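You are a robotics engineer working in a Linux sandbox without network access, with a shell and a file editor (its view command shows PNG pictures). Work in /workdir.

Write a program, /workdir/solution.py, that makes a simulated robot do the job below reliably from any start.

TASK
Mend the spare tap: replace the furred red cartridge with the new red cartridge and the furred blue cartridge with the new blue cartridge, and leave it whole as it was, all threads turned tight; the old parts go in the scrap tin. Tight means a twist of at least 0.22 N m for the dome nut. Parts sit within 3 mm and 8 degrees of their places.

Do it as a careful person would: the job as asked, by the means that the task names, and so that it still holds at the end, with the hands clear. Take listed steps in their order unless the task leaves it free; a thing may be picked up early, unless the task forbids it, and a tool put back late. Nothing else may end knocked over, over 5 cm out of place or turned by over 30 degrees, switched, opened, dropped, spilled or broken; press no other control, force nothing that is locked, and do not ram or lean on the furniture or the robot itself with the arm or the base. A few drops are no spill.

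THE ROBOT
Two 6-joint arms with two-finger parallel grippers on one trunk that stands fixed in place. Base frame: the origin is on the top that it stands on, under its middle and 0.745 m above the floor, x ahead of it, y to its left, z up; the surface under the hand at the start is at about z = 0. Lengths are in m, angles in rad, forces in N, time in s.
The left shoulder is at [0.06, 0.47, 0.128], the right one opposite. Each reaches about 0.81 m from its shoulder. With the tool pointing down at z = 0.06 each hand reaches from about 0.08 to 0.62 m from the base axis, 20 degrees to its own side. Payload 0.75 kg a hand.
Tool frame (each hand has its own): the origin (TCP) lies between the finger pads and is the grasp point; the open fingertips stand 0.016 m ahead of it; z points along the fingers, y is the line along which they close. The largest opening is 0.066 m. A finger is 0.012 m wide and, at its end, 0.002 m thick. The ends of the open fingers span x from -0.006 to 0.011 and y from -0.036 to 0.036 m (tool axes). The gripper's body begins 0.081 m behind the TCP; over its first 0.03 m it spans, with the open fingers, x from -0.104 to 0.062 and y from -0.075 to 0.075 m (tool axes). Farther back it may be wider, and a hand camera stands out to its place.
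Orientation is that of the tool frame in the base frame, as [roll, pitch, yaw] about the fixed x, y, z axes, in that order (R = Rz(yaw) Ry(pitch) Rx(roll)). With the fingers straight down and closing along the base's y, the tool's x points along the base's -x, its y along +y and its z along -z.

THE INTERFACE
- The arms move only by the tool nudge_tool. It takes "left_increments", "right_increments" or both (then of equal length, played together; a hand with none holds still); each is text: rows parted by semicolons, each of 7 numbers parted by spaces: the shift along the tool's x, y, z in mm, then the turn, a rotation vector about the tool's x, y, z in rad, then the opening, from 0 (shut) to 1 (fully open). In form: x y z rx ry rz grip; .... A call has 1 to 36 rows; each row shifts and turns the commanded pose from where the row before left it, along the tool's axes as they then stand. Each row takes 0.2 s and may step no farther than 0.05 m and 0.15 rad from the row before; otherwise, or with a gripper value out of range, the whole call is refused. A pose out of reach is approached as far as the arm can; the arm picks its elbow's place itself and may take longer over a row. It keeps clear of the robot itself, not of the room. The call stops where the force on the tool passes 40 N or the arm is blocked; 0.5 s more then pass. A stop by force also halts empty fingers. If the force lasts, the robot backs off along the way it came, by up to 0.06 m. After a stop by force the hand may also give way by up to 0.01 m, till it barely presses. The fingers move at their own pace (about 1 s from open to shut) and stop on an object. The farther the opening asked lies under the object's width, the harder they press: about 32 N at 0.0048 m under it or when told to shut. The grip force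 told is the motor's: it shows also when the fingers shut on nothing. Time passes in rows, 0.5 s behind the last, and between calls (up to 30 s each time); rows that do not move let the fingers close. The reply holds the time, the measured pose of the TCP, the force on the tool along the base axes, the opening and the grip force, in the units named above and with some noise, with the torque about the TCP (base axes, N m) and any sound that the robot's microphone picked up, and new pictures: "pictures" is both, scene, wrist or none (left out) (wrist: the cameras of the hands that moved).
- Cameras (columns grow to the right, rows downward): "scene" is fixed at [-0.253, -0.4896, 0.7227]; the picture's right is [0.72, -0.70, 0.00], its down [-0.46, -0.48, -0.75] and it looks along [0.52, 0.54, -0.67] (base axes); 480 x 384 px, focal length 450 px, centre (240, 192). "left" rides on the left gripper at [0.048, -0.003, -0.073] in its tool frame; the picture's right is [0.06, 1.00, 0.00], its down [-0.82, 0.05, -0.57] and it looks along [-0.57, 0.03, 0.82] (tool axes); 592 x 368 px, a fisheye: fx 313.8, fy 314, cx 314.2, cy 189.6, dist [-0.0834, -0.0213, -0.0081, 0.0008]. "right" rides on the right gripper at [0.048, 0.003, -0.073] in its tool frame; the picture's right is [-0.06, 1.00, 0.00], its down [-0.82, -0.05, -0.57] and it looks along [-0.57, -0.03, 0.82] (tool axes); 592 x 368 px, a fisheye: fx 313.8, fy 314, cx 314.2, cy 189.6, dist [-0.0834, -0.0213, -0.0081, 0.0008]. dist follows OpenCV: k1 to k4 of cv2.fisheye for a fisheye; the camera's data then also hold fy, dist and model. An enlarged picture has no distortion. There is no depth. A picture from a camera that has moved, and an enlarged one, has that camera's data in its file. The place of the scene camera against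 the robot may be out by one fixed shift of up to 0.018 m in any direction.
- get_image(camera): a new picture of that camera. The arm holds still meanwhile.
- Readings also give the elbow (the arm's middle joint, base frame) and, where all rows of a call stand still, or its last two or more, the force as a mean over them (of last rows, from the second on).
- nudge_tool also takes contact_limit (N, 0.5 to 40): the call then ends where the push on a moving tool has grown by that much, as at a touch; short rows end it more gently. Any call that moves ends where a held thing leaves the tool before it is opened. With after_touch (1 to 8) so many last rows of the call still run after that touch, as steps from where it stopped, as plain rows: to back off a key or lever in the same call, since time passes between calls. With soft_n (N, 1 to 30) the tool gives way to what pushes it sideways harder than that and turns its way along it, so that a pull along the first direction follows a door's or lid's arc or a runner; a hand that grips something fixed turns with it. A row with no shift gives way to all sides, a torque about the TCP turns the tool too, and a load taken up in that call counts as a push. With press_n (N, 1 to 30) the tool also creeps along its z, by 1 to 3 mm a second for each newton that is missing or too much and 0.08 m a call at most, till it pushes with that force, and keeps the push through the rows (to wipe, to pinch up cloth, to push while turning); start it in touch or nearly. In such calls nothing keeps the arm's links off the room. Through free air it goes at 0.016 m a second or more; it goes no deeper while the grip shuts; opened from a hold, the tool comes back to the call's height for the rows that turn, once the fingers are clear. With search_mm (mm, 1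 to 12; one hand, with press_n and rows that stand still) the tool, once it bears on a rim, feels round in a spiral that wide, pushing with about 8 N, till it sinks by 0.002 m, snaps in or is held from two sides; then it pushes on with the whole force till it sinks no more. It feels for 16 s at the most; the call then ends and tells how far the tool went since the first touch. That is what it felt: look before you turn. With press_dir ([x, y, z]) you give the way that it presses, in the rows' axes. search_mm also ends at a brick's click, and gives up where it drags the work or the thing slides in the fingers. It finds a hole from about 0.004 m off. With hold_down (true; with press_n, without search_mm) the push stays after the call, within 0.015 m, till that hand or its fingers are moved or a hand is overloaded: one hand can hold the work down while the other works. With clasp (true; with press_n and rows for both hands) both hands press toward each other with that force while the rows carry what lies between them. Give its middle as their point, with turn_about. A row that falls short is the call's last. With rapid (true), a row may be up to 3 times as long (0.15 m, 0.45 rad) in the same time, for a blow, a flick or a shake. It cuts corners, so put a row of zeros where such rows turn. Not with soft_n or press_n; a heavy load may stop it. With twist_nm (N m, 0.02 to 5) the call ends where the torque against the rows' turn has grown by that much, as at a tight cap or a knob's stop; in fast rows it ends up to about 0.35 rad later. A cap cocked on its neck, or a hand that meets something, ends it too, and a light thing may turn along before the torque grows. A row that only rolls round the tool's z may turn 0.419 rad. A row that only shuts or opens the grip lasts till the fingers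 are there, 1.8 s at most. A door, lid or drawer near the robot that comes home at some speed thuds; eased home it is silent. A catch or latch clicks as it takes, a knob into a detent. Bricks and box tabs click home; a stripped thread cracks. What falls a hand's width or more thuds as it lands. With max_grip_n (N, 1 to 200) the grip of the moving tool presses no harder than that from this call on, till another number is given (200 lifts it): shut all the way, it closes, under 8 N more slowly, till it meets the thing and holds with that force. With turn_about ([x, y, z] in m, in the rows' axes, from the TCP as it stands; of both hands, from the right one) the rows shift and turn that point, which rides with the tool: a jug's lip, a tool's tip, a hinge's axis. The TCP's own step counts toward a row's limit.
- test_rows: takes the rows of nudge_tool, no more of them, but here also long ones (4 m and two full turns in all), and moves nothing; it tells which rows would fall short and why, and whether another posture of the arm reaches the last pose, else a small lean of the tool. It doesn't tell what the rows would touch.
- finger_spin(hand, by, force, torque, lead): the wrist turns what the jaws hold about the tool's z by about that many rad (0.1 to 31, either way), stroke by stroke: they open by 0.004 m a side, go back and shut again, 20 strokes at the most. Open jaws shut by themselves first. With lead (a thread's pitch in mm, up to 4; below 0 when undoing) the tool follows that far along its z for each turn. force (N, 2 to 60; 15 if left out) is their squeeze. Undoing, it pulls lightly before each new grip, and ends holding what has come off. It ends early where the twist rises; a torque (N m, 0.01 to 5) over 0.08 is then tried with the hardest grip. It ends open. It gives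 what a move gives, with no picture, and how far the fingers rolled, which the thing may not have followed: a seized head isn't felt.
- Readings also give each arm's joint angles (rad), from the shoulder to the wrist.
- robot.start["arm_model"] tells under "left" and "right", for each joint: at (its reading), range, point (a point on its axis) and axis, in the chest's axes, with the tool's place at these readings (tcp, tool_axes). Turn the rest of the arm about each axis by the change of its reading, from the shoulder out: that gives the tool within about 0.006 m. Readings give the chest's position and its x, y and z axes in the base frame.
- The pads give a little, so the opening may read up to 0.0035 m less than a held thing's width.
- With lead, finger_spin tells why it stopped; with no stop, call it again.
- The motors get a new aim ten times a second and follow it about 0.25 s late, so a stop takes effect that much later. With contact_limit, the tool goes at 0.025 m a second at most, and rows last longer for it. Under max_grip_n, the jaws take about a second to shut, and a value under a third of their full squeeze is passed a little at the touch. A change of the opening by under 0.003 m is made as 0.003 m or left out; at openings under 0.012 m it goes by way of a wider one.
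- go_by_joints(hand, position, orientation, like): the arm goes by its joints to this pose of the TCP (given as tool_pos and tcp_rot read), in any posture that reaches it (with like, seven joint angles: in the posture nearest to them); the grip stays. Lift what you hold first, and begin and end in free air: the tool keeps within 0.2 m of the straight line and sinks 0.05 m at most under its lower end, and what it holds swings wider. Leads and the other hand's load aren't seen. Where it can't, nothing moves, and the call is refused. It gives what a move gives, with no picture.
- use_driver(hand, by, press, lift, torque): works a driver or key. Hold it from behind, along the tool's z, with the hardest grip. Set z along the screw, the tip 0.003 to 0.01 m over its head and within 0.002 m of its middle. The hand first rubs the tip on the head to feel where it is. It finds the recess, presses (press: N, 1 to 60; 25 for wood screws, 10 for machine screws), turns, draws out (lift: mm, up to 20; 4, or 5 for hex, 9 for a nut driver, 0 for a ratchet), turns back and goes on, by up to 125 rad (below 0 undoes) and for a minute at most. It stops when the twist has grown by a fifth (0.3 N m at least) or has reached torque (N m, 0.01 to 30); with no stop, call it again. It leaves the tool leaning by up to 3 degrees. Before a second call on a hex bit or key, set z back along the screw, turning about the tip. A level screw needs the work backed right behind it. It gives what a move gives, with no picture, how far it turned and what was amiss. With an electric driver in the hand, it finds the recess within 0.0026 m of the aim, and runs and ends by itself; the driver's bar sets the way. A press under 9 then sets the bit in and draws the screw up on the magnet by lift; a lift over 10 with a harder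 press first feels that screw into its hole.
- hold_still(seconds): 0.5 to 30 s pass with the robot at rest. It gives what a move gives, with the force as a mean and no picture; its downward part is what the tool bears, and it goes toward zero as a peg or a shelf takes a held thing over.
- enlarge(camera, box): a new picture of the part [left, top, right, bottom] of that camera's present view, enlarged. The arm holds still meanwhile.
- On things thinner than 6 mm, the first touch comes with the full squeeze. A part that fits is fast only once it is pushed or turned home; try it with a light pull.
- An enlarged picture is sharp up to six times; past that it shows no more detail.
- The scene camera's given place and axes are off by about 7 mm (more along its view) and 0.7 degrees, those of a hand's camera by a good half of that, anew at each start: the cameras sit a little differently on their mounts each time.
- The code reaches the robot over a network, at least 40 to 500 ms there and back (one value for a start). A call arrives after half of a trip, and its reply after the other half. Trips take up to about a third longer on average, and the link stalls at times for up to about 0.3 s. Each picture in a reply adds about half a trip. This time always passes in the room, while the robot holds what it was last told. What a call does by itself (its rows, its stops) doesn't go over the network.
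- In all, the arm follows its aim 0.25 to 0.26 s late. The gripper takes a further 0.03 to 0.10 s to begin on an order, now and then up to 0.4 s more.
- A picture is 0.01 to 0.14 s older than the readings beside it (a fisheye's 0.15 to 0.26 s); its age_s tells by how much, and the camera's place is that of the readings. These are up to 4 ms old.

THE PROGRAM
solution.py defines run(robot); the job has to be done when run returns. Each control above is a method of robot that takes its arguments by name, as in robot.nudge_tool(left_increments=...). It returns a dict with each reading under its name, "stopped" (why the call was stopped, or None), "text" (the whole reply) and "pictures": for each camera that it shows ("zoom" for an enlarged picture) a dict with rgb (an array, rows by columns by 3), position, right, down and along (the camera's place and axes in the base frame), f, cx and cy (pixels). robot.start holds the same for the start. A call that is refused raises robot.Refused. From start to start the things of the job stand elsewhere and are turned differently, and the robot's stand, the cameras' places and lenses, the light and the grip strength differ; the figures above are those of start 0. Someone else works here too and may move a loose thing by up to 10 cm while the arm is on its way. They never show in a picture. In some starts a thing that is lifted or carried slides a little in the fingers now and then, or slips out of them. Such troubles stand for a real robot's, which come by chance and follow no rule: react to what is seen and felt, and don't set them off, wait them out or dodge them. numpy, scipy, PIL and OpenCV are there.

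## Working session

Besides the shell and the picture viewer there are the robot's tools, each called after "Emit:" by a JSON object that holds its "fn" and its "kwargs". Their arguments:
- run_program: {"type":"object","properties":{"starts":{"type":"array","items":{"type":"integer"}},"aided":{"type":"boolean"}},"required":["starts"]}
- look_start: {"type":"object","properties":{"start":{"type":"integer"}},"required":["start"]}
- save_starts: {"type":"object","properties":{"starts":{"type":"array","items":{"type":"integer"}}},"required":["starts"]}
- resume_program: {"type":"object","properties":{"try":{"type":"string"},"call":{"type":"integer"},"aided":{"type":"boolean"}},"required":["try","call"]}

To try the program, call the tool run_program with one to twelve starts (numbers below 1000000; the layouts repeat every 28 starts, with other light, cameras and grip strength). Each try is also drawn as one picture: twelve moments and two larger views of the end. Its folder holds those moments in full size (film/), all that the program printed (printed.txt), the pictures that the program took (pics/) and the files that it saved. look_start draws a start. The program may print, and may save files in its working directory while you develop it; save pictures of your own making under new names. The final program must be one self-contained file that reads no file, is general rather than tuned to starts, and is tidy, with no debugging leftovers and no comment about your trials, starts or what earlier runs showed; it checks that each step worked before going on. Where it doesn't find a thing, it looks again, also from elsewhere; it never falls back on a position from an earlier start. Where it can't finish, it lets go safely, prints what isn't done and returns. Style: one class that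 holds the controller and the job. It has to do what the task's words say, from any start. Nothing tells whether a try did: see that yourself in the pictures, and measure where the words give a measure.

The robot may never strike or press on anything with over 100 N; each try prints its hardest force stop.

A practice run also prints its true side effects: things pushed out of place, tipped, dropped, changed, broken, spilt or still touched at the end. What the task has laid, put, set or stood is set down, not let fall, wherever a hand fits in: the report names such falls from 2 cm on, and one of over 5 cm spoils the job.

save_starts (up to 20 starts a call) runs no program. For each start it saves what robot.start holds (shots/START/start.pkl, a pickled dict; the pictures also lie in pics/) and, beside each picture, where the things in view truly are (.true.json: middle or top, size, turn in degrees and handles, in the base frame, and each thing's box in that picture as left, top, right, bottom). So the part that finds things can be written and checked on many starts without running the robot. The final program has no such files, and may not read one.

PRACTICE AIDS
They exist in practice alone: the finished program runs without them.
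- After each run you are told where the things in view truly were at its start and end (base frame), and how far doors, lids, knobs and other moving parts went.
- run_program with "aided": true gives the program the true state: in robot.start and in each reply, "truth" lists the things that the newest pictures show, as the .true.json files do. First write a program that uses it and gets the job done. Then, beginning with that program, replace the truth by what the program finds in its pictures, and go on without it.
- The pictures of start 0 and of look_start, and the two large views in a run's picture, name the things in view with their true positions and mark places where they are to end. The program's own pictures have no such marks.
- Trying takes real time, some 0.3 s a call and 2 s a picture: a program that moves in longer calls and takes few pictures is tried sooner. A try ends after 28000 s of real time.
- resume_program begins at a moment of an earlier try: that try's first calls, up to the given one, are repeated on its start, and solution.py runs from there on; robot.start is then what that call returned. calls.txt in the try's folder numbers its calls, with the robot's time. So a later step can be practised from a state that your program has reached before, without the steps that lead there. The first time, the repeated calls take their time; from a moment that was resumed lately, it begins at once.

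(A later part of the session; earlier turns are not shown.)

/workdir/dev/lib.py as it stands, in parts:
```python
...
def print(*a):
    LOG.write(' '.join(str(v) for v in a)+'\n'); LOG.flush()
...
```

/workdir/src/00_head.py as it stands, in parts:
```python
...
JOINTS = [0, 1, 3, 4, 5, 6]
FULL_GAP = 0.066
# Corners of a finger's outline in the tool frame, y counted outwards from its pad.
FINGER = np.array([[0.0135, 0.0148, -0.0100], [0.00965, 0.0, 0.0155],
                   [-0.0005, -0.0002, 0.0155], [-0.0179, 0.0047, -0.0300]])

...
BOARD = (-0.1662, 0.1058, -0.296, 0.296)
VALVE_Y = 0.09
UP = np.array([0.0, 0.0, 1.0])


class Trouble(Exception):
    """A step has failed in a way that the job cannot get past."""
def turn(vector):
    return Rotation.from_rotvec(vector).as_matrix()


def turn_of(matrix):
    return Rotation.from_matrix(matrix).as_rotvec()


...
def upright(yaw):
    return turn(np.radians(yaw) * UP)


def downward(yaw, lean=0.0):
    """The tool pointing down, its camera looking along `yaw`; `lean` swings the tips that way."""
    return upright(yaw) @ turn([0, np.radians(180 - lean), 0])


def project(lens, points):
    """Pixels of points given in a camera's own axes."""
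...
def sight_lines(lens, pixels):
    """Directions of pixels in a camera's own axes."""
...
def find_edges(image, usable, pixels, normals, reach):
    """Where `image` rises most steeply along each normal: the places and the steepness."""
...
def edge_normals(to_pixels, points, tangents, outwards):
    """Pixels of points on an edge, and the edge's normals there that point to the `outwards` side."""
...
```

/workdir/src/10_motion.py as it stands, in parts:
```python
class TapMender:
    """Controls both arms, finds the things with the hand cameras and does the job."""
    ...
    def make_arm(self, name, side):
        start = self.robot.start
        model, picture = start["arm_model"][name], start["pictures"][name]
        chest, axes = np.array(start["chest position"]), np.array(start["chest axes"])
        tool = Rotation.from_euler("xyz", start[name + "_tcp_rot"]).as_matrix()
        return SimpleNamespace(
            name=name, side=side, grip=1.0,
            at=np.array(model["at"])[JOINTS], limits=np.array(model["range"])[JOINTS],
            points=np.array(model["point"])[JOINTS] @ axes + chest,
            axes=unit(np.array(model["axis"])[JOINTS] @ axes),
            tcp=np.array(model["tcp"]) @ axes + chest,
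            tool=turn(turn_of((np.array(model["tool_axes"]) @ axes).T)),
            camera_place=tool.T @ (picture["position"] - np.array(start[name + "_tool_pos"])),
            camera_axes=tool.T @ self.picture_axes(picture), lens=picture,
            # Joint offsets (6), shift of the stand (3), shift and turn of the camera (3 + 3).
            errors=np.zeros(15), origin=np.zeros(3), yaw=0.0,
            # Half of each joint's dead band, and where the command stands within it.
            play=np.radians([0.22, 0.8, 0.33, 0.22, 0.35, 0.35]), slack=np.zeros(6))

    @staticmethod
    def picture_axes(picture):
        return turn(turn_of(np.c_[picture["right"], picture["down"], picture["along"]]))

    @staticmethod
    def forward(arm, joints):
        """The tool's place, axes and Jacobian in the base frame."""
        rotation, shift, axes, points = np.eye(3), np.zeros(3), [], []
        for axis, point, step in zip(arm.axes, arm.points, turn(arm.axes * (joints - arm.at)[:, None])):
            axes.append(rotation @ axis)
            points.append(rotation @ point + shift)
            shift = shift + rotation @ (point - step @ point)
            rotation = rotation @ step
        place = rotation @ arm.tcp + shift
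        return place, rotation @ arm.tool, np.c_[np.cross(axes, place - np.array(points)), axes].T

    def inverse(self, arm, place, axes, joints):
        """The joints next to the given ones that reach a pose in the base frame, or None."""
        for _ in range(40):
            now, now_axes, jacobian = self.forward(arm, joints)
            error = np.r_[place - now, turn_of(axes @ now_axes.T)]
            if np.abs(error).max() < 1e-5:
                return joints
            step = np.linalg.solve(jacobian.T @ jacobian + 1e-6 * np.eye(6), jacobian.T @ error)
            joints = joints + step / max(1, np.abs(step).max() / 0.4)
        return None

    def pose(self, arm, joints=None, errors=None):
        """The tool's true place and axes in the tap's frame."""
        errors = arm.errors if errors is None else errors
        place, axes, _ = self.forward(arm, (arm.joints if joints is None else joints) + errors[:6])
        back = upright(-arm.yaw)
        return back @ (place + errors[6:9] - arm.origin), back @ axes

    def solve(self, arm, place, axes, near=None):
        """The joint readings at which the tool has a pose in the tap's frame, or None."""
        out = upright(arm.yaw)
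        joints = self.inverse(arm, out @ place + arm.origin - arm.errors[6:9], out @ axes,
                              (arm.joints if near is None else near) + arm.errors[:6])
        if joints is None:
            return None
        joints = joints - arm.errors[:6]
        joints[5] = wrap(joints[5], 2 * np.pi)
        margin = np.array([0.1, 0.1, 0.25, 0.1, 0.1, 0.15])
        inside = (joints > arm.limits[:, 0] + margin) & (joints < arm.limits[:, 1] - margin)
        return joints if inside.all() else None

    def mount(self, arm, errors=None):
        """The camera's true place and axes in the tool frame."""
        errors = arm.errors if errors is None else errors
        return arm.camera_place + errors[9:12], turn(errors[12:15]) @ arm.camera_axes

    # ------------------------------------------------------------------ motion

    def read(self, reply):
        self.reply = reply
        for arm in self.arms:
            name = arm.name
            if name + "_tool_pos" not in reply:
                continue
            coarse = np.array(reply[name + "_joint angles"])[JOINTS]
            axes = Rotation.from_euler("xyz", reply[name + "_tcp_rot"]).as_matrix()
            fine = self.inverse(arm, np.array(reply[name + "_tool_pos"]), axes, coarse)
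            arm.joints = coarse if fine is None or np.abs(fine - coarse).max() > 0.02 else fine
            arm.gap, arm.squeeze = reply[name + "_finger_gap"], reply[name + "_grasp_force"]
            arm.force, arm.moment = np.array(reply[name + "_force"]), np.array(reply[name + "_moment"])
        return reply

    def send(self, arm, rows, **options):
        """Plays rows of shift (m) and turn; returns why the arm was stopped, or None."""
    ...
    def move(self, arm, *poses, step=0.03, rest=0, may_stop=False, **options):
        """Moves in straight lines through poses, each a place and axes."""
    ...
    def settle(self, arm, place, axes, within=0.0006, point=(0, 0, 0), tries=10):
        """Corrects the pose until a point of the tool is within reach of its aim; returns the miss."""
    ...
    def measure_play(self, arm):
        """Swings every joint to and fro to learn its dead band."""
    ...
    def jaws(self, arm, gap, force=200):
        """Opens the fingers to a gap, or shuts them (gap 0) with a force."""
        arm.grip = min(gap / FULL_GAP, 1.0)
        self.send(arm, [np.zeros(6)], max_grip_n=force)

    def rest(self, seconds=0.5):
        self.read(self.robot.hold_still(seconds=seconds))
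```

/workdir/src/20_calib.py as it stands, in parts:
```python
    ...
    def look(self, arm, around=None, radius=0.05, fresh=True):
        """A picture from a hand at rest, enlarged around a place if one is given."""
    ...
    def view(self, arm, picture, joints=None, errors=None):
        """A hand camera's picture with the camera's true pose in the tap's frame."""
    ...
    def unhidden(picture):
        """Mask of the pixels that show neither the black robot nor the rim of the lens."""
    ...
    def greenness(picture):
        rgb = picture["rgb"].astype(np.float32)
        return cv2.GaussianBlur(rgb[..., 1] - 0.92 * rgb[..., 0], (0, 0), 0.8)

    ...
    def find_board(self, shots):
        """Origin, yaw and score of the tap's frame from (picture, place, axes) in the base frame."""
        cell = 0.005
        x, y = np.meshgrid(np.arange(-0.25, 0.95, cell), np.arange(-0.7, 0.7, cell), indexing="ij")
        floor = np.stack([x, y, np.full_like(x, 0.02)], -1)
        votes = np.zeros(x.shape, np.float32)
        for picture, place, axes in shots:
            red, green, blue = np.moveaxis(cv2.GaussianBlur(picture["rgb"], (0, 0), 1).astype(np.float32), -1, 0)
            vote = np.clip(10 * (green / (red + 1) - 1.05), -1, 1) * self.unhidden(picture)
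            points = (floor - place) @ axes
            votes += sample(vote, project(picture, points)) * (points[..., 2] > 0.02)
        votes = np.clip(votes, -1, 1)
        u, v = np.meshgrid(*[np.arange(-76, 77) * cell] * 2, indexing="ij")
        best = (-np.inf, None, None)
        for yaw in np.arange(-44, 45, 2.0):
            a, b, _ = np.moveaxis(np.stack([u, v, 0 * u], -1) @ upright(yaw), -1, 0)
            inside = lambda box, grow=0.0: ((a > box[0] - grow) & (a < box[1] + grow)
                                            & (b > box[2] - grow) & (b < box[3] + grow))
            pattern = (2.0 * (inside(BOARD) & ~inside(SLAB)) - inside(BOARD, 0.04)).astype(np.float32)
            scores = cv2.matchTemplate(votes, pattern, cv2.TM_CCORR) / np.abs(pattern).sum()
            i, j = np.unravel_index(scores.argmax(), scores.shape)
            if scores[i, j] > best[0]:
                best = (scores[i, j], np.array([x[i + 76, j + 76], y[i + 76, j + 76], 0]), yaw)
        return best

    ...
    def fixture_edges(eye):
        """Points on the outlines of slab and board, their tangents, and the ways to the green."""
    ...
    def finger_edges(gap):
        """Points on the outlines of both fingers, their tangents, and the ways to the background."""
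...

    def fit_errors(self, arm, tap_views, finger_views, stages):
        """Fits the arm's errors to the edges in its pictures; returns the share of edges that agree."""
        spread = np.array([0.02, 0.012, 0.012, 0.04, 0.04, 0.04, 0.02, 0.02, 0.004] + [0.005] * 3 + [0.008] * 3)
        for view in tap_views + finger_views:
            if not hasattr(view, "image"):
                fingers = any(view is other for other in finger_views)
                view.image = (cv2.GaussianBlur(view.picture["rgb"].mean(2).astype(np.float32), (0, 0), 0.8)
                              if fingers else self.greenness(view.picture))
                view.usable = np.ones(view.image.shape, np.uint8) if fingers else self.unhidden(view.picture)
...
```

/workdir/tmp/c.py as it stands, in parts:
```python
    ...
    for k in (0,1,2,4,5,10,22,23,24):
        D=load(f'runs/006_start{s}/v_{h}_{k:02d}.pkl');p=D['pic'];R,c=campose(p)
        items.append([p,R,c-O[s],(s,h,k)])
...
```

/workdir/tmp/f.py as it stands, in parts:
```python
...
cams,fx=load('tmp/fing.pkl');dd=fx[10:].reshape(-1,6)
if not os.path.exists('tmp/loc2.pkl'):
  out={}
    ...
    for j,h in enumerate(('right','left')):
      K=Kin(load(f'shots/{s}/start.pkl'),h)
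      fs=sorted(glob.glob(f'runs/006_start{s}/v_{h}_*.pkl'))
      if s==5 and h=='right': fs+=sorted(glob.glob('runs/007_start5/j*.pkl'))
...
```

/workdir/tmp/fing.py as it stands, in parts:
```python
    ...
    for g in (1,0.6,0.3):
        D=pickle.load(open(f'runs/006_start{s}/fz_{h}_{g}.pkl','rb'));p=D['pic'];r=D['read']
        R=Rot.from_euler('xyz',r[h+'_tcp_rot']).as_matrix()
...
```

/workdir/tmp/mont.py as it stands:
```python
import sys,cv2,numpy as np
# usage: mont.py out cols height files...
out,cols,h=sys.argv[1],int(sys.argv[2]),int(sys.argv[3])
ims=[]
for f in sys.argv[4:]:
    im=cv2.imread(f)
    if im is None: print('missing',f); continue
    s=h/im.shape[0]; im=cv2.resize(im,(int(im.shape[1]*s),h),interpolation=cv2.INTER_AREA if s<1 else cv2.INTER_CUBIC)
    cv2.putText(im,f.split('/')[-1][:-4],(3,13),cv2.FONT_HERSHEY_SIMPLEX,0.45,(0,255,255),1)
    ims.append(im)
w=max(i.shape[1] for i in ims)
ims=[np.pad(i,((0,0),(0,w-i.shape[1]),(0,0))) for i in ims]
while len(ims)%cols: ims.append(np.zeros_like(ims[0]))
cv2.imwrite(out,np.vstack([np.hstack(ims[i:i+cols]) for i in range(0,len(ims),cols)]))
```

```bash
cd /workdir; python3 - <<'E'
import re
s=open('src/10_motion.py').read()
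s=s.replace("""            # Joint offsets (6), shift of the stand (3), shift and turn of the camera (3 + 3).
            errors=np.zeros(15), origin=np.zeros(3), yaw=0.0,""","""            # Joint offsets (6), shift and turn of the camera (3 + 3), the tap's origin and yaw (3 + 1).
            errors=np.zeros(16), expected=np.zeros(16), outlines=[],""")
s=s.replace("""        back = upright(-arm.yaw)
        return back @ (place + errors[6:9] - arm.origin), back @ axes""","""        back = turn(-errors[15] * UP)
        return back @ (place - errors[12:15]), back @ axes""")
s=s.replace("""        out = upright(arm.yaw)
        joints = self.inverse(arm, out @ place + arm.origin - arm.errors[6:9], out @ axes,""","""        out = turn(arm.errors[15] * UP)
        joints = self.inverse(arm, out @ place + arm.errors[12:15], out @ axes,""")
s=s.replace("errors[9:12], turn(errors[12:15]) @ arm.camera_axes","errors[6:9], turn(errors[9:12]) @ arm.camera_axes")
open('src/10_motion.py','w').write(s)
s=open('src/00_head.py').read()
s=s.replace("VALVE_Y = 0.09\n","VALVE_Y = 0.09\nCAP_Z, CAP_RADIUS = 0.139, 0.0105\n")
s=s.replace("FULL_GAP = 0.066\n","""FULL_GAP = 0.066
# How far each of an arm's errors (see make_arm) may be expected to lie from its first guess.
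ERROR_SPREAD = np.array([0.01] * 3 + [0.04] * 3 + [0.005] * 3 + [0.008] * 3 + [0.02, 0.02, 0.004, 0.05])
""")
open('src/00_head.py','w').write(s)
s=open('src/20_calib.py').read()
s=s[:s.index("    def fit_errors")]
s=s.replace("""        rgb = picture["rgb"].astype(np.float32)
        return cv2.GaussianBlur(rgb[..., 1] - 0.92 * rgb[..., 0], (0, 0), 0.8)""","""        red, green, blue = np.moveaxis(cv2.GaussianBlur(picture["rgb"].astype(np.float32), (0, 0), 0.8), -1, 0)
        return green - 0.92 * red - 1.5 * np.maximum(blue - 1.2 * green, 0)

    @staticmethod
    def tint(picture, colour):
        \"\"\"How red or how blue each pixel is.\"\"\"
        red, green, blue = np.moveaxis(cv2.GaussianBlur(picture["rgb"].astype(np.float32), (0, 0), 0.8), -1, 0)
        return red - 1.5 * green if colour == "red" else blue - 0.7 * red - 0.4 * green""")
s=s.replace("np.arange(-44, 45, 2.0)","np.arange(-44.5, 45, 1.5)")
s+='''    @staticmethod
    def circle_edges(centre, radius, count=24):
        """Points on a level circle, their tangents, and the ways to its middle."""
        angles = np.linspace(0, 2 * np.pi, count, endpoint=False)
        out = np.c_[np.cos(angles), np.sin(angles), 0 * angles]
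        return centre + radius * out, np.cross(UP, out), -out

    def note_fingers(self, view):
        """Adds the fingers' outlines in a view to what the arm's errors are fitted to."""
        def to_pixels(errors):
            place, axes = self.mount(view.arm, errors)
            return lambda points: project(view.picture, (points - place) @ axes)

        image = cv2.GaussianBlur(view.picture["rgb"].mean(2).astype(np.float32), (0, 0), 0.8)
        view.arm.outlines.append(SimpleNamespace(
            kind="fingers", to_pixels=to_pixels, edges=lambda: self.finger_edges(view.gap), image=image,
            usable=np.ones(image.shape, np.uint8), settled=False))

    def note_tap(self, view, cap=None):
        """Adds the outlines of slab and board in a view, and that of a tap head's coloured cap."""
        def now(errors=None):
            return self.view(view.arm, view.picture, view.joints, errors)

        common = dict(to_pixels=lambda errors: now(errors).pixels, usable=self.unhidden(view.picture),
                      settled=False)
        view.arm.outlines.append(SimpleNamespace(
            kind="tap", edges=lambda: self.fixture_edges(now().place), image=self.greenness(view.picture), **common))
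        if cap:
            centre = np.array([0, VALVE_Y if cap == "red" else -VALVE_Y, CAP_Z])
            view.arm.outlines.append(SimpleNamespace(
                kind="cap", edges=lambda: self.circle_edges(centre, CAP_RADIUS),
                image=self.tint(view.picture, cap), **common))

    def fit_errors(self, arm, reaches):
        """Fits the arm's errors to its outlines; new ones are sought within each reach in turn."""
        def misses(errors, outline):
            return ((outline.to_pixels(errors)(outline.points) - outline.seen) * outline.normals).sum(1)

        for reach in reaches:
            for outline in arm.outlines:
                edges = outline.edges()
                pixels, normals = edge_normals(outline.to_pixels(arm.errors), *edges)
                seen, steepness = find_edges(outline.image, outline.usable, pixels, normals,
                                             min(reach, 5) if outline.settled else reach)
                good = steepness > 1.5
                outline.points, outline.seen, outline.normals = edges[0][good], seen[good], normals[good]
            scale = max(reach / 5, 0.5)
            for _ in range(4):
                stacked = lambda errors: np.concatenate([misses(errors, o) for o in arm.outlines])
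                miss = stacked(arm.errors)
                slopes = np.array([stacked(arm.errors + e) - miss for e in np.diag(ERROR_SPREAD) * 1e-4]).T * 1e4
                weights = 1 / (scale ** 2 + miss ** 2) / 4
                arm.errors = arm.errors - ERROR_SPREAD * np.linalg.solve(
                    (slopes.T * weights) @ slopes + np.eye(16),
                    (slopes.T * weights) @ miss + (arm.errors - arm.expected) / ERROR_SPREAD)
        for outline in arm.outlines:
            miss = np.abs(misses(arm.errors, outline))
            outline.agreeing, outline.share = np.sum(miss < 1.5), np.sum(miss < 1.5) / max(len(miss), 1)
            outline.settled = outline.share > 0.7

'''
open('src/20_calib.py','w').write(s)
E
cat > tmp/g.py <<'E'
import pickle,time,glob,sys
src=''.join(open(f).read() for f in sorted(glob.glob('src/[012]*.py')));exec(src)
np.set_printoptions(precision=2, suppress=True, linewidth=220)
load=lambda f:pickle.load(open(f,'rb'))
O={0:[.26,-.05,0],3:[.31,0,0],5:[.36,-.05,0],7:[.36,0,0]}
ref=load('tmp/loc2.pkl')
for s in O:
  for h in ('right','left'):
    st=load(f'shots/{s}/start.pkl');m=TapMender(SimpleNamespace(start=st));a=getattr(m,h)
    sc,o,yaw=m.find_board([(p,p['position'],m.picture_axes(p)) for p in st['pictures'].values()])
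    a.expected[12:]=[*o,np.radians(yaw)];a.errors=a.expected.copy()
    def V(f):
        D=load(f);m.read(D['read']);return m.view(a,D['pic'])
    t=time.time()
    for g in (1,.3): m.note_fingers(V(f'runs/006_start{s}/fz_{h}_{g}.pkl'))
    m.fit_errors(a,[50,25,10,4])
    for k in (23,4,5,7,10,2,0,1):
        m.note_tap(V(f'runs/006_start{s}/v_{h}_{k:02d}.pkl'))
        m.fit_errors(a,[36,30,20,12,6,3] if k==23 else [12,6,3])
    E=[];C=[]
    val=np.array([0,.09*a.side,.09])
    for l in ref[s,h][2:22]:
        v=V(f'runs/006_start{s}/'+l['f']);E.append(np.r_[(l['R']@v.axes.T@(val-v.place)+l['c']-O[s]-val)*1000,np.degrees(turn_of(v.axes@l['R'].T))])
        # cap fit
        v.place=l['c']-O[s];v.axes=l['R'];px=lambda P:project(v.picture,(P-v.place)@v.axes)
        im=m.tint(v.picture,'red' if h=='left' else 'blue');x=np.array([0,.09*a.side,.139,.0105])
        for reach in (8,3):
            e=m.circle_edges(x[:3],x[3]);p,n=edge_normals(px,*e);seen,stp=find_edges(im,np.ones(im.shape),p,n,reach)
            x=least_squares(lambda x:np.r_[((px(m.circle_edges(x[:3],x[3])[0])-seen)*n).sum(1),(x[2]-.139)*1e5],x,loss='cauchy',f_scale=.5,x_scale=.001).x
        C.append(x*1000)
    print(s,h,round(time.time()-t,1),[(int(o.agreeing),int(o.share*100)) for o in a.outlines],'\n   ',np.degrees(a.errors[:6]),a.errors[6:9]*1000,np.degrees(a.errors[9:12]),(a.errors[12:15]-O[s])*1000,'\n    vs texture',np.median(E,0),np.std(E,0),'cap',np.median(C,0),np.std(C,0))
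E
python3 tmp/g.py
```

```text
0 right 1.9 [(60, 100), (60, 100), (200, 87), (197, 98), (181, 94), (197, 98), (122, 96), (118, 95), (173, 98), (140, 97)] 
    [ 0.11  0.11  0.26  1.59 -0.47  0.49] [-1.73  0.97  1.34] [-0.05 -0.93  0.03] [-2.57  1.85 -1.49] 
    vs texture [ 0.03 -0.49 -0.15 -0.03  0.06 -0.  ] [1.19 1.13 1.21 0.21 0.14 0.1 ] cap [ -0.5  -90.3  139.     9.89] [0.21 0.09 0.   0.02]
0 left 1.8 [(60, 100), (60, 100), (248, 97), (217, 99), (186, 92), (196, 98), (93, 89), (39, 30), (158, 76), (163, 79)] 
    [ 0.15 -0.8   0.69 -1.19 -1.23 -1.14] [-0.2   1.81  1.1 ] [-0.04 -0.56 -0.24] [6.73 5.44 0.89] 
    vs texture [-0.1   0.24 -0.32  0.14 -0.22  0.06] [0.86 0.94 1.05 0.19 0.1  0.1 ] cap [ -0.21  89.99 139.     9.94] [0.15 0.16 0.   0.04]
3 right 2.1 [(60, 100), (60, 100), (170, 88), (217, 97), (204, 98), (188, 97), (123, 95), (51, 47), (109, 60), (171, 99)] 
    [ 0.06  0.1  -0.46 -3.21  0.74  2.5 ] [ 4.52 -1.44 -1.44] [ 0.16 -0.16  0.24] [ 6.74 -8.15  2.85] 
    vs texture [ 0.22 -0.84  0.13 -0.06 -0.03 -0.06] [0.71 0.62 1.36 0.13 0.07 0.08] cap [ -0.46 -90.39 139.     9.82] [0.22 0.12 0.   0.04]
3 left 2.0 [(60, 100), (60, 100), (230, 97), (238, 95), (201, 98), (186, 97), (103, 98), (38, 27), (159, 80), (133, 77)] 
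    [ 0.19  0.18  1.43 -1.99 -0.14  4.12] [ 5.88 -1.   -5.99] [-0.61 -0.64  0.45] [ 0.8   4.59 -7.58] 
    vs texture [ 0.11  0.35 -0.03  0.22 -0.06  0.13] [0.86 0.98 0.96 0.2  0.14 0.1 ] cap [ -0.12  89.89 139.     9.94] [0.13 0.28 0.   0.07]
5 right 2.0 [(60, 100), (60, 100), (219, 96), (188, 93), (181, 92), (182, 94), (109, 92), (123, 95), (185, 98), (161, 99)] 
    [ 0.11  0.33 -0.08 -1.32  0.13  1.13] [-3.75  3.22  6.75] [ 0.09 -0.2  -0.1 ] [ 2.38 -3.63 -1.18] 
    vs texture [ 0.03 -0.99  0.08 -0.05  0.14  0.  ] [0.39 0.41 0.59 0.11 0.1  0.05] cap [ -0.56 -90.28 139.     9.86] [0.22 0.09 0.   0.02]
5 left 2.0 [(60, 98), (60, 100), (211, 90), (171, 90), (143, 96), (157, 92), (58, 93), (70, 56), (123, 93), (121, 92)] 
    [-0.17 -0.45 -0.47  3.6   1.93 -1.31] [3.6  1.07 6.04] [-0.41 -0.29  0.03] [-13.56 -24.1    2.73] 
    vs texture [ -0.45 -16.92   0.39   0.21  -0.4    0.02] [0.8  0.4  0.96 0.21 0.15 0.05] cap [ -0.29  89.93 139.     9.94] [0.19 0.1  0.   0.07]
7 right 1.9 [(60, 100), (60, 100), (206, 95), (206, 93), (166, 97), (182, 95), (107, 93), (125, 95), (178, 97), (175, 98)] 
    [ 0.06  0.09 -0.08  1.05  1.05 -1.88] [0.68 0.83 1.29] [-0.47 -0.54  0.22] [-6.37  2.12  0.04] 
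    vs texture [ 0.08 -0.84  0.08 -0.07  0.08 -0.02] [0.21 0.23 0.36 0.09 0.09 0.04] cap [ -0.47 -90.37 139.     9.86] [0.21 0.06 0.   0.03]
7 left 1.9 [(60, 100), (60, 100), (231, 95), (211, 93), (159, 90), (174, 95), (95, 92), (103, 91), (183, 93), (185, 97)] 
    [-0.08 -0.27 -0.25 -0.29  1.12 -3.43] [-2.62  2.15  3.87] [ 0.3  -0.16 -0.06] [-2.41  2.19  4.03] 
    vs texture [ 0.05  0.49  0.2   0.02 -0.11  0.  ] [0.24 0.3  0.21 0.09 0.07 0.07] cap [ -0.17  90.2  139.     9.97] [0.17 0.2  0.   0.06]
```

```bash
cd /workdir; sed -i 's/CAP_Z, CAP_RADIUS = 0.139, 0.0105/CAP_Z, CAP_RADIUS = 0.139, 0.0099/' src/00_head.py
cat > src/25_survey.py <<'E'
    def valve(self, arm, height=0.0):
        return np.array([0, VALVE_Y * arm.side, height])

    def home(self, arm):
        """Lifts the hand and takes it aside, out of the other hand's way."""
        place, axes = self.pose(arm)
        poses = [(np.r_[place[:2], TRAVEL_Z], axes)] if place[2] < TRAVEL_Z - 0.02 else []
        self.move(arm, *poses, ([-0.03, 0.34 * arm.side, 0.24], downward(0)), step=0.045)

    def blobs(self, view, colour, least=25):
        """Middle, area and mask of each patch of that colour."""
        rgb = cv2.GaussianBlur(view.picture["rgb"], (0, 0), 1)
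        mask = (self.tint(view.picture, colour) > 0.17 * rgb.max(2) + 4).astype(np.uint8)
        count, labels, stats, middles = cv2.connectedComponentsWithStats(mask)
        return [(middles[i], stats[i, 4], labels == i) for i in range(1, count) if stats[i, 4] >= least]

    @staticmethod
    def on_level(view, pixels, height):
        """Where the sight lines of pixels meet a level plane."""
        lines = sight_lines(view.picture, pixels) @ view.axes.T
        return view.place + lines * ((height - view.place[2]) / np.minimum(lines[..., 2:], -1e-3))

    def find_tap(self):
        """Finds the board with the tap roughly, from the pictures at hand or from further ones."""
        pictures = list(self.robot.start["pictures"].values())
        for spot in (None, (0.22, 0.2), (0.16, 0.3), (0.3, 0.15)):
            if spot:
                for arm in self.arms:
                    self.move(arm, ([spot[0], spot[1] * arm.side, 0.32], downward(-60 * arm.side)))
                    pictures.append(self.look(arm).picture)
                pictures.append(self.robot.get_image(camera="scene")["pictures"]["scene"])
            score, origin, yaw = self.find_board([(p, p["position"], self.picture_axes(p)) for p in pictures])
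            if score > (0.2 if spot else 0.33):
                for arm in self.arms:
                    arm.expected[12:] = arm.errors[12:] = [*origin, np.radians(yaw)]
                return
        raise Trouble("the tap was not found")

    def calibrate(self, arm):
        """Learns the arm's errors from its fingers' outlines and from views of its own valve."""
        side, colour = arm.side, arm.colour
        self.move(arm, ([-0.05, 0.3 * side, 0.2], downward(0, -22)))
        for gap in (0.02, FULL_GAP):
            self.jaws(arm, gap)
            tool, axes = self.pose(arm)
            self.note_fingers(self.look(arm, tool, 0.041))
        self.fit_errors(arm, [50, 25, 10, 4])

        self.move(arm, ([0, 0.16 * side, 0.24], downward(-90 * side)))
        view = self.look(arm)
        cap = self.valve(arm, CAP_Z)
        size = np.pi * (CAP_RADIUS * arm.lens["f"] / np.linalg.norm(cap - view.place)) ** 2
        spots = [self.on_level(view, middle, CAP_Z) - cap for middle, area, _ in self.blobs(view, colour)
                 if 0.55 * size < area < 1.3 * size]
        shift = min(spots, key=np.linalg.norm, default=UP)
        if np.linalg.norm(shift) < 0.05:
            arm.errors[12:15] += turn(arm.errors[15] * UP) @ shift
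        self.note_tap(view, colour)
        self.fit_errors(arm, [24, 20, 14, 8, 4])
        for y, height, yaw in ((0.09, 0.26, 0), (0.09, 0.175, 0), (0.09, 0.175, 80), (0.09, 0.175, -90),
                               (0.09, 0.175, -170), (0.2, 0.125, -100)):
            self.move(arm, ([0, y * side, height], downward(yaw * side)))
            self.note_tap(self.look(arm), colour)
            self.fit_errors(arm, [14, 8, 4])
            if yaw == -90:
                self.measure_play(arm)
        self.fit_errors(arm, [4, 3])

E
python3 - <<'E'
s=open('src/10_motion.py').read()
s=s.replace('name=name, side=side, grip=1.0,','name=name, side=side, colour="red" if side > 0 else "blue", grip=1.0,')
open('src/10_motion.py','w').write(s)
s=open('src/00_head.py').read()
s=s.replace("UP = np.array","TRAVEL_Z = 0.23\nUP = np.array")
open('src/00_head.py','w').write(s)
E
cat > dev/dbg.py <<'E'

import pickle as _pk, builtins as _b
np.set_printoptions(precision=2, suppress=True, linewidth=200)
LOG=open('log.txt','w')
def log(*a):
    LOG.write(' '.join(str(v) for v in a)+'\n'); LOG.flush()
class Dev(TapMender):
    n=0; truth=None
    def read(s,rep):
        if 'time_s' in rep: s.t=rep['time_s']
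        return super().read(rep)
    def show(s,a,tag=''):
        p,R=s.pose(a); e=np.degrees(Rotation.from_matrix(R@np.diag([-1.,1,-1])).as_euler('xyz'))
        log(f"{tag:12s} t={s.t:.0f} p={np.round(p*1000,1)} e={np.round(e,1)} F={a.force} Mz={a.moment[2]} gap={a.gap*1000:.1f} gf={a.squeeze}", s.reply['stopped'] or '')
    def extra(s):
        for l in s.reply['text'].split('\n'):
            if not l.startswith(('left','right','time_s','chest')): log('     |',l)
    def keep(s,v,name):
        cv2.imwrite(name+'.png',v.picture['rgb'][:,:,::-1])
        _pk.dump(dict(picture=v.picture,place=v.place,axes=v.axes,tool=v.tool,tool_axes=v.tool_axes,gap=v.gap,joints=v.joints,arm=v.arm.name,errors=v.arm.errors),open(name+'.pkl','wb'))
        return v
    def origin(s):
        if not hasattr(s,'O'):
            T=s.robot.start.get('truth') or s.robot.get_image(camera='scene').get('truth')
            s.O=np.array([t for t in T if t['name']=='green work board'][0]['centre'])*[1,1,0]+[.03,0,0]
        return s.O
    def scene(s,name,at,rad=0.06,*names):
        c=s.scn; P=np.array(at)+s.origin(); ax=s.picture_axes(c)
        m=project(c,(P-c['position'])@ax); h=max(c['f']*rad/np.linalg.norm(P-c['position']),20)
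        m=np.clip(m,h,np.array([480,384])-h)
        rep=s.robot.enlarge(camera='scene',box=[int(v) for v in (*(m-h),*(m+h))])
        cv2.imwrite(name+'.png',rep['pictures']['zoom']['rgb'][:,:,::-1]); s.tell(rep,*names)
    def tell(s,rep,*names):
        for x in rep.get('truth') or []:
            if any(n in x['name'] for n in names): log('     T',x['name'],np.round((np.array(x['centre'])-s.origin())*1000),'yaw',x['yaw'],'tilt',x.get('tilt'),x.get('foot_top_z'),x['size'])
    def dump(s,name='state.pkl'):
        _pk.dump([{k:getattr(a,k) for k in ('errors','expected','play','slack','grip')} for a in s.arms],open(name,'wb'))
E
cat > dev/e4.py <<'E'
def run(robot):
    m=Dev(robot); m.scn=robot.start['pictures']['scene']; m.origin()
    m.find_tap()
    for a in m.arms: m.home(a)
    a=m.right
    m.calibrate(a)
    log([(o.kind,int(o.agreeing),int(o.share*100)) for o in a.outlines]); log(np.degrees(a.errors[:6]),a.errors[6:9]*1000,np.degrees(a.errors[9:12]),(a.errors[12:15]-m.O)*1000,'play',np.degrees(a.play))
    m.move(a,([0,-.2,.2],downward(90)))
    rng=np.random.default_rng(0)
    for i in range(8):
        P=m.valve(a,.18)+rng.uniform(-.01,.01,3); R=downward(rng.uniform(0,90))
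        m.move(a,(P,R)); e0=(m.pose(a)[0]-P)*1000; t=m.t
        miss=m.settle(a,P,R,.0004); log('settle',e0,(m.pose(a)[0]-P)*1000,np.degrees(turn_of(m.pose(a)[1]@R.T)),round(m.t-t,1))
    V=m.valve(a); R=downward(90)
    m.move(a,(V+.16*UP,R)); m.settle(a,V+.16*UP,R); m.show(a,'over')
    m.keep(m.look(a,V+.12*UP,.045),'h0'); m.scene('s0',V+.09*UP)
    m.move(a,(V+.126*UP,R),step=.01); m.show(a,'down'); m.settle(a,V+.126*UP,R); m.show(a,'settled')
    m.jaws(a,0); m.show(a,'grip'); m.keep(m.look(a,V+.12*UP,.045),'h1'); m.scene('s1',V+.11*UP,.06,'cold')
    for z in (.13,.135,.14,.15,.16,.17):
        p=m.pose(a)[0]
        m.move(a,(V+z*UP,R),step=.005,may_stop=True); m.show(a,f'pull{z}'); m.extra()
    m.keep(m.look(a,m.pose(a)[0],.045),'h2'); m.scene('s2',V+.13*UP,.07,'cold','dome','furred')
    m.dump()
E
cat > mk.sh <<'E'
#!/bin/bash
# build solution.py from the parts plus dev files
cd /workdir; cat src/[0-8]*.py "$@" > solution.py; python3 -m py_compile solution.py
E
chmod +x mk.sh; ./mk.sh dev/dbg.py dev/e4.py
```

```text
(no output)
```

Emit:
{"fn": "run_program", "kwargs": {"starts": [8], "aided": true}}

```text
start 8: the program ran to its end; ended at 150 s after 110 calls; force stops 0; side effects: dm cold head is still touched; picture: runs/008_start8/film.png
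truly, at the start (base frame, m): new red cartridge middle [0.247, -0.235, 0.04], turned 122.0 degrees; new blue cartridge middle [0.466, -0.092, 0.04], turned -88.0 degrees; dome nut middle [0.36, 0.04, 0.086], turned -90.0 degrees; hot tap head middle [0.36, 0.04, 0.123], turned -90.0 degrees; dome nut middle [0.36, -0.14, 0.086], turned -90.0 degrees; cold tap head middle [0.36, -0.14, 0.123], turned -90.0 degrees; scrap top [0.36, 0.178, 0.013], turned -90.0 degrees; spare tap middle [0.319, -0.05, 0.079], turned -90.0 degrees; green work board middle [0.33, -0.05, 0.005], turned -90.0 degrees; scrap tin middle [0.36, 0.178, 0.021], turned -90.0 degrees; spare tap leaflet middle [0.649, -0.01, 0.133], turned -89.0 degrees
truly, at the end (base frame, m): new red cartridge middle [0.247, -0.235, 0.04], turned 122.0 degrees; new blue cartridge middle [0.466, -0.092, 0.04], turned -88.0 degrees; dome nut middle [0.36, 0.04, 0.086], turned -90.0 degrees; hot tap head middle [0.36, 0.04, 0.123], turned -90.0 degrees; dome nut middle [0.36, -0.14, 0.086], turned -90.0 degrees; cold tap head middle [0.36, -0.142, 0.172], turned -90.0 degrees; furred red cartridge middle [0.358, 0.04, 0.094], turned -90.0 degrees; furred blue cartridge middle [0.358, -0.14, 0.094], turned -90.0 degrees; scrap top [0.36, 0.178, 0.013], turned -90.0 degrees; spare tap middle [0.318, -0.05, 0.079], turned -90.0 degrees; green work board middle [0.33, -0.05, 0.005], turned -90.0 degrees; scrap tin middle [0.36, 0.178, 0.021], turned -90.0 degrees; spare tap leaflet middle [0.649, -0.01, 0.133], turned -89.0 degrees
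```

```bash
cd /workdir/runs/008_start8; cut -c1-220 log.txt; python3 /workdir/tmp/mont.py /workdir/tmp/m.png 3 480 s0.png s1.png s2.png h0.png h1.png h2.png
```

```text
[('fingers', 60, 100), ('fingers', 55, 91), ('tap', 203, 96), ('cap', 24, 100), ('tap', 166, 95), ('cap', 24, 100), ('tap', 110, 93), ('cap', 24, 100), ('tap', 96, 97), ('cap', 19, 79), ('tap', 195, 93), ('cap', 24, 100)
[ 0.01 -0.33  0.35 -2.82  2.06  2.31] [-2.76  5.54  2.56] [-0.27 -0.22 -0.44] [-1.3  -8.91  1.33] play [0.13 1.1  0.44 0.24 0.26 0.24]
settle [ 0.31  2.48 -3.78] [-0.37 -0.45  0.46] [ 0.01  0.1  -0.43] 12.5
settle [ 1.21  0.22 -1.44] [ 0.09 -0.11 -0.52] [ 0.18  0.06 -0.22] 4.1
settle [-0.34 -2.77 -0.3 ] [-0.04 -0.26 -0.77] [-0.56  0.11  0.09] 11.0
settle [-1.13 -0.29 -0.65] [-0.38  0.13 -0.61] [-0.46 -0.07  0.44] 5.5
settle [-0.73  0.21 -1.53] [ 0.22  0.33 -0.13] [0.31 0.02 0.09] 2.8
settle [-0.26 -0.89  1.67] [0.47 0.33 0.12] [ 0.    0.04 -0.36] 13.7
settle [-1.6  -2.58 -1.01] [ 0.03  0.36 -0.05] [-0.   0.1 -0.1] 5.5
settle [ 2.29  0.92 -1.19] [ 0.05  0.08 -0.9 ] [-0.17 -0.41  0.12] 2.7
over         t=131 p=[ -0.1 -90.1 160.1] e=[ 0.2 -0.3 90.1] F=[ 4.   4.9 -3.4] Mz=0.02 gap=66.0 gf=0.1 
down         t=134 p=[  0.9 -91.6 124.4] e=[-0.2  0.1 89.8] F=[1.9 1.4 5.3] Mz=0.01 gap=66.0 gf=0.1 
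settled      t=140 p=[ -0.4 -89.6 126.5] e=[ 0.2  0.  90.2] F=[-8.8 -8.3 -1.8] Mz=0.01 gap=66.0 gf=0.0 
grip         t=141 p=[ -0.3 -89.6 126.4] e=[ 0.2  0.1 90.3] F=[-5.8 -6.1 -0.7] Mz=-0.04 gap=53.4 gf=33.2 
     T cold tap head [  0. -90. 123.] yaw -90.0 tilt 0 [0.107, 0.139] [0.057, 0.057, 0.032]
pull0.13     t=143 p=[ -0.4 -89.6 126.7] e=[ 0.3  0.2 90.2] F=[ -2.   -0.7 -17.8] Mz=0.09 gap=53.4 gf=32.5 
pull0.135    t=144 p=[ -0.5 -90.3 129.1] e=[ 0.4  0.4 90.1] F=[ -2.5   1.  -21.2] Mz=0.0 gap=53.4 gf=33.5 
     | heard: pop
pull0.14     t=145 p=[ -0.4 -90.1 135.5] e=[ 0.5  0.8 89.7] F=[ -0.5   0.5 -23.6] Mz=-0.05 gap=53.4 gf=32.5 
pull0.15     t=146 p=[  0.2 -89.9 166. ] e=[-1.3 -1.3 89.6] F=[ 2.2  2.6 -5.1] Mz=-0.03 gap=53.4 gf=33.1 
pull0.16     t=148 p=[ -1.1 -90.9 166.3] e=[-0.9 -1.2 90.1] F=[-7.1 -7.8 -6.1] Mz=0.03 gap=53.4 gf=32.9 
pull0.17     t=148 p=[  0.4 -91.6 174.2] e=[-0.5 -0.2 89.9] F=[-10.4 -11.7  -6.4] Mz=0.02 gap=53.4 gf=32.3 
     T dome nut [ 0. 90. 86.] yaw -90.0 tilt 0 [0.069, 0.104] [0.047, 0.047, 0.035]
     T dome nut [  0. -90.  86.] yaw -90.0 tilt 0 [0.069, 0.104] [0.047, 0.047, 0.035]
     T cold tap head [  0. -92. 172.] yaw -90.0 tilt 1 [0.155, 0.188] [0.057, 0.057, 0.032]
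     T furred red cartridge [-2. 90. 94.] yaw -90.0 tilt 0 [0.063, 0.125] [0.025, 0.029, 0.062]
     T furred blue cartridge [ -2. -90.  94.] yaw -90.0 tilt 0 [0.063, 0.125] [0.025, 0.029, 0.062]
```

View /workdir/tmp/m.png

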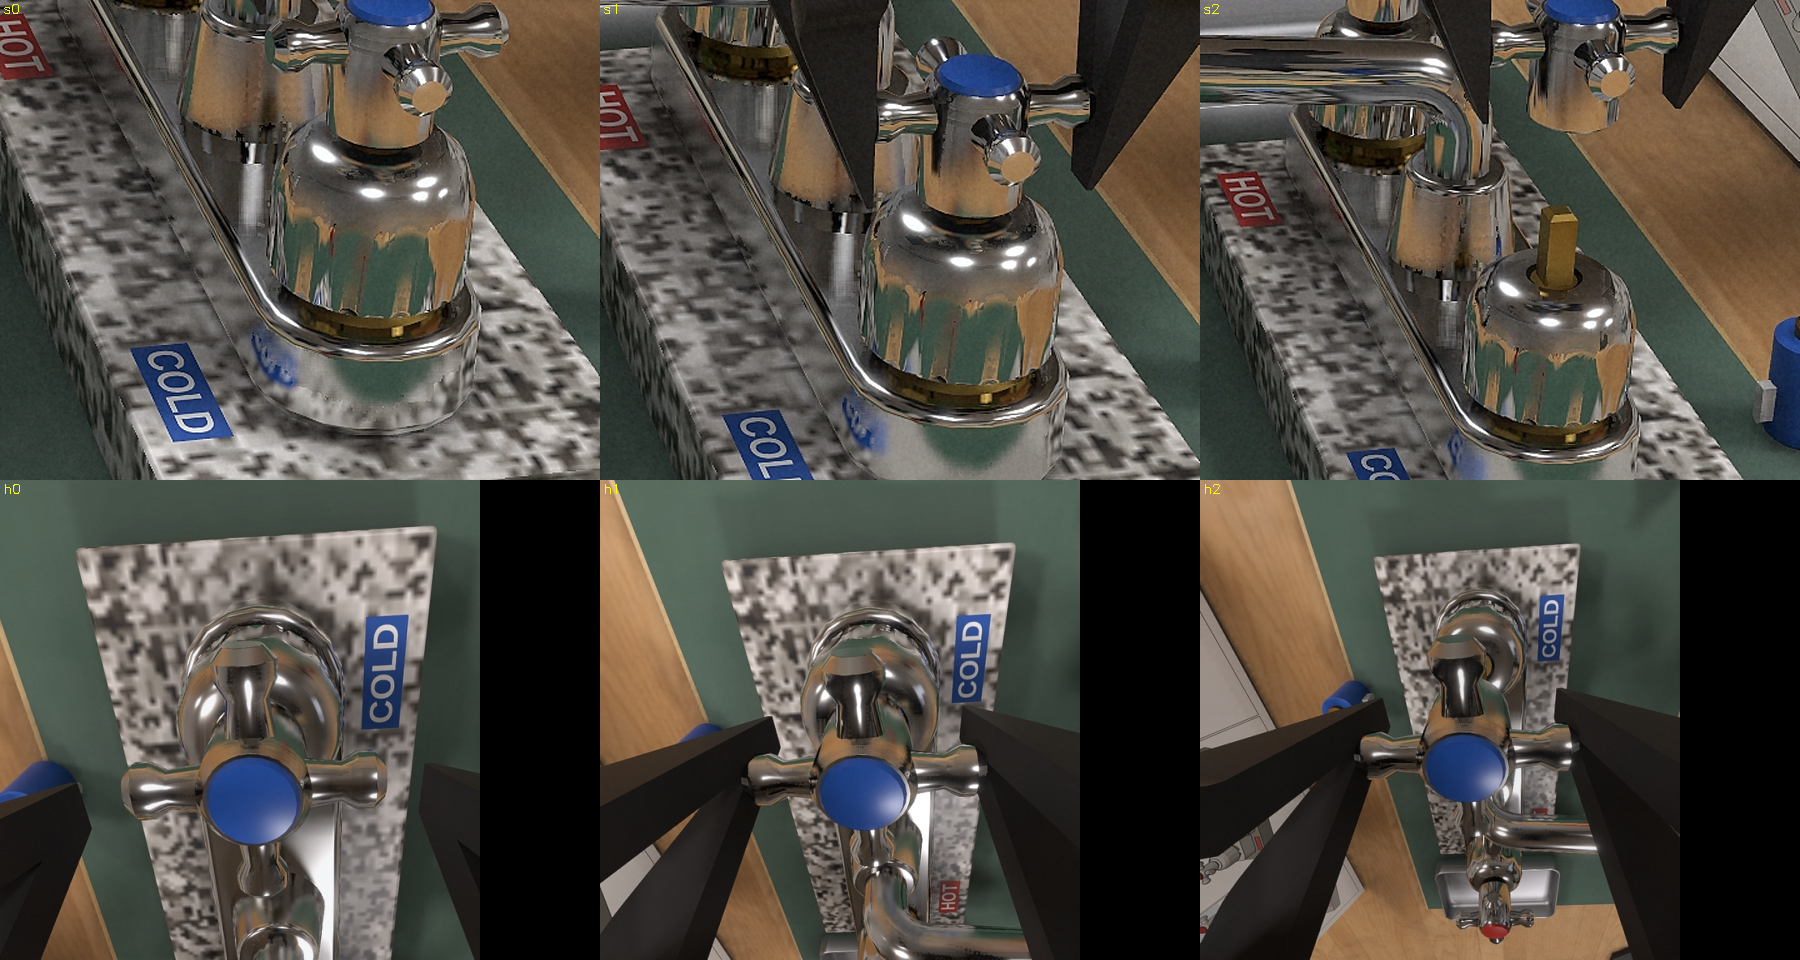

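```bash
cd /workdir; cat >> dev/dbg.py <<'E'
    def truth_of(s,*names,cam='scene'):
        s.tell(s.robot.get_image(camera=cam),*names)
def resume(robot,start_no,path):
    class R:
        def __init__(s): s.start=_pk.load(open(f'/workdir/shots/{start_no}/start.pkl','rb')); s.Refused=robot.Refused
        def __getattr__(s,k): return getattr(robot,k)
    m=Dev(R()); m.scn=m.robot.start['pictures']['scene']; m.origin()
    for a,d in zip(m.arms,_pk.load(open(path,'rb'))): a.__dict__.update(d)
    m.rest(); return m
E
cat > dev/e5.py <<'E'
def run(robot):
    m=resume(robot,8,'/workdir/runs/008_start8/state.pkl'); a=m.right
    V=m.valve(a); R=downward(90)
    P=np.array([.05,-.24,0])
    m.move(a,(V+.2*UP,R),(P+.2*UP,R),(P+.045*UP,R)); m.show(a,'over'); m.truth_of('cold')
    m.move(a,(P+.025*UP,R),step=.004); m.show(a,'set'); m.truth_of('cold')
    m.jaws(a,.066); m.move(a,(P+.07*UP,R)); m.truth_of('cold'); m.keep(m.look(a,P+.025*UP,.045),'p0')
    R=downward(-60)
    m.move(a,(P+.17*UP,R),(V+.17*UP,R),(V+.14*UP,R)); m.keep(m.look(a,V+.1*UP,.04),'n0')
    m.move(a,(V+.085*UP,R),step=.01); m.settle(a,V+.085*UP,R); m.show(a,'at nut')
    for k in range(6):
        m.jaws(a,0); m.show(a,'grip')
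        if k==0: m.keep(m.look(a,V+.09*UP,.045),'n1'); m.scene('s0',V+.08*UP,.06)
        for i in range(3):
            st=m.send(a,[np.r_[0,0,-.00004,0,0,-np.radians(80)/12]]*12); m.show(a,'turn'); m.extra()
        m.truth_of('dome')
        z=m.pose(a)[0][2]
        m.jaws(a,.06); m.truth_of('dome'); m.scene(f's{k+1}',V+.08*UP,.06)
        m.move(a,(V+z*UP,R)); m.settle(a,V+z*UP,R); m.show(a,'back')
    m.dump()
E
./mk.sh dev/dbg.py dev/e5.py; tail -2 runs/008_start8/calls.txt
```

```text
109 149.4 s enlarge
110 149.5 s enlarge
```

Emit:
{"fn": "resume_program", "kwargs": {"try": "008_start8", "call": 110, "aided": true}}

```text
start 8: the program ran to its end; ended at 312 s after 94 calls; force stops 0; side effects: none; picture: runs/009_start8/film.png
truly, at the start (base frame, m): new red cartridge middle [0.247, -0.235, 0.04], turned 122.0 degrees; new blue cartridge middle [0.466, -0.092, 0.04], turned -88.0 degrees; dome nut middle [0.36, 0.04, 0.086], turned -90.0 degrees; hot tap head middle [0.36, 0.04, 0.123], turned -90.0 degrees; dome nut middle [0.36, -0.14, 0.086], turned -90.0 degrees; cold tap head middle [0.36, -0.14, 0.123], turned -90.0 degrees; scrap top [0.36, 0.178, 0.013], turned -90.0 degrees; spare tap middle [0.319, -0.05, 0.079], turned -90.0 degrees; green work board middle [0.33, -0.05, 0.005], turned -90.0 degrees; scrap tin middle [0.36, 0.178, 0.021], turned -90.0 degrees; spare tap leaflet middle [0.649, -0.01, 0.133], turned -89.0 degrees
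truly, at the end (base frame, m): new red cartridge middle [0.247, -0.235, 0.04], turned 122.0 degrees; new blue cartridge middle [0.466, -0.092, 0.04], turned -88.0 degrees; dome nut middle [0.36, 0.04, 0.086], turned -90.0 degrees; hot tap head middle [0.36, 0.04, 0.123], turned -90.0 degrees; dome nut middle [0.36, -0.14, 0.091], turned -91.0 degrees; cold tap head middle [0.412, -0.29, 0.025], turned -90.0 degrees; furred blue cartridge middle [0.358, -0.14, 0.094], turned -90.0 degrees; scrap top [0.36, 0.178, 0.013], turned -90.0 degrees; spare tap middle [0.319, -0.05, 0.079], turned -90.0 degrees; green work board middle [0.33, -0.05, 0.005], turned -90.0 degrees; scrap tin middle [0.36, 0.178, 0.021], turned -90.0 degrees; spare tap leaflet middle [0.649, -0.01, 0.133], turned -89.0 degrees
```

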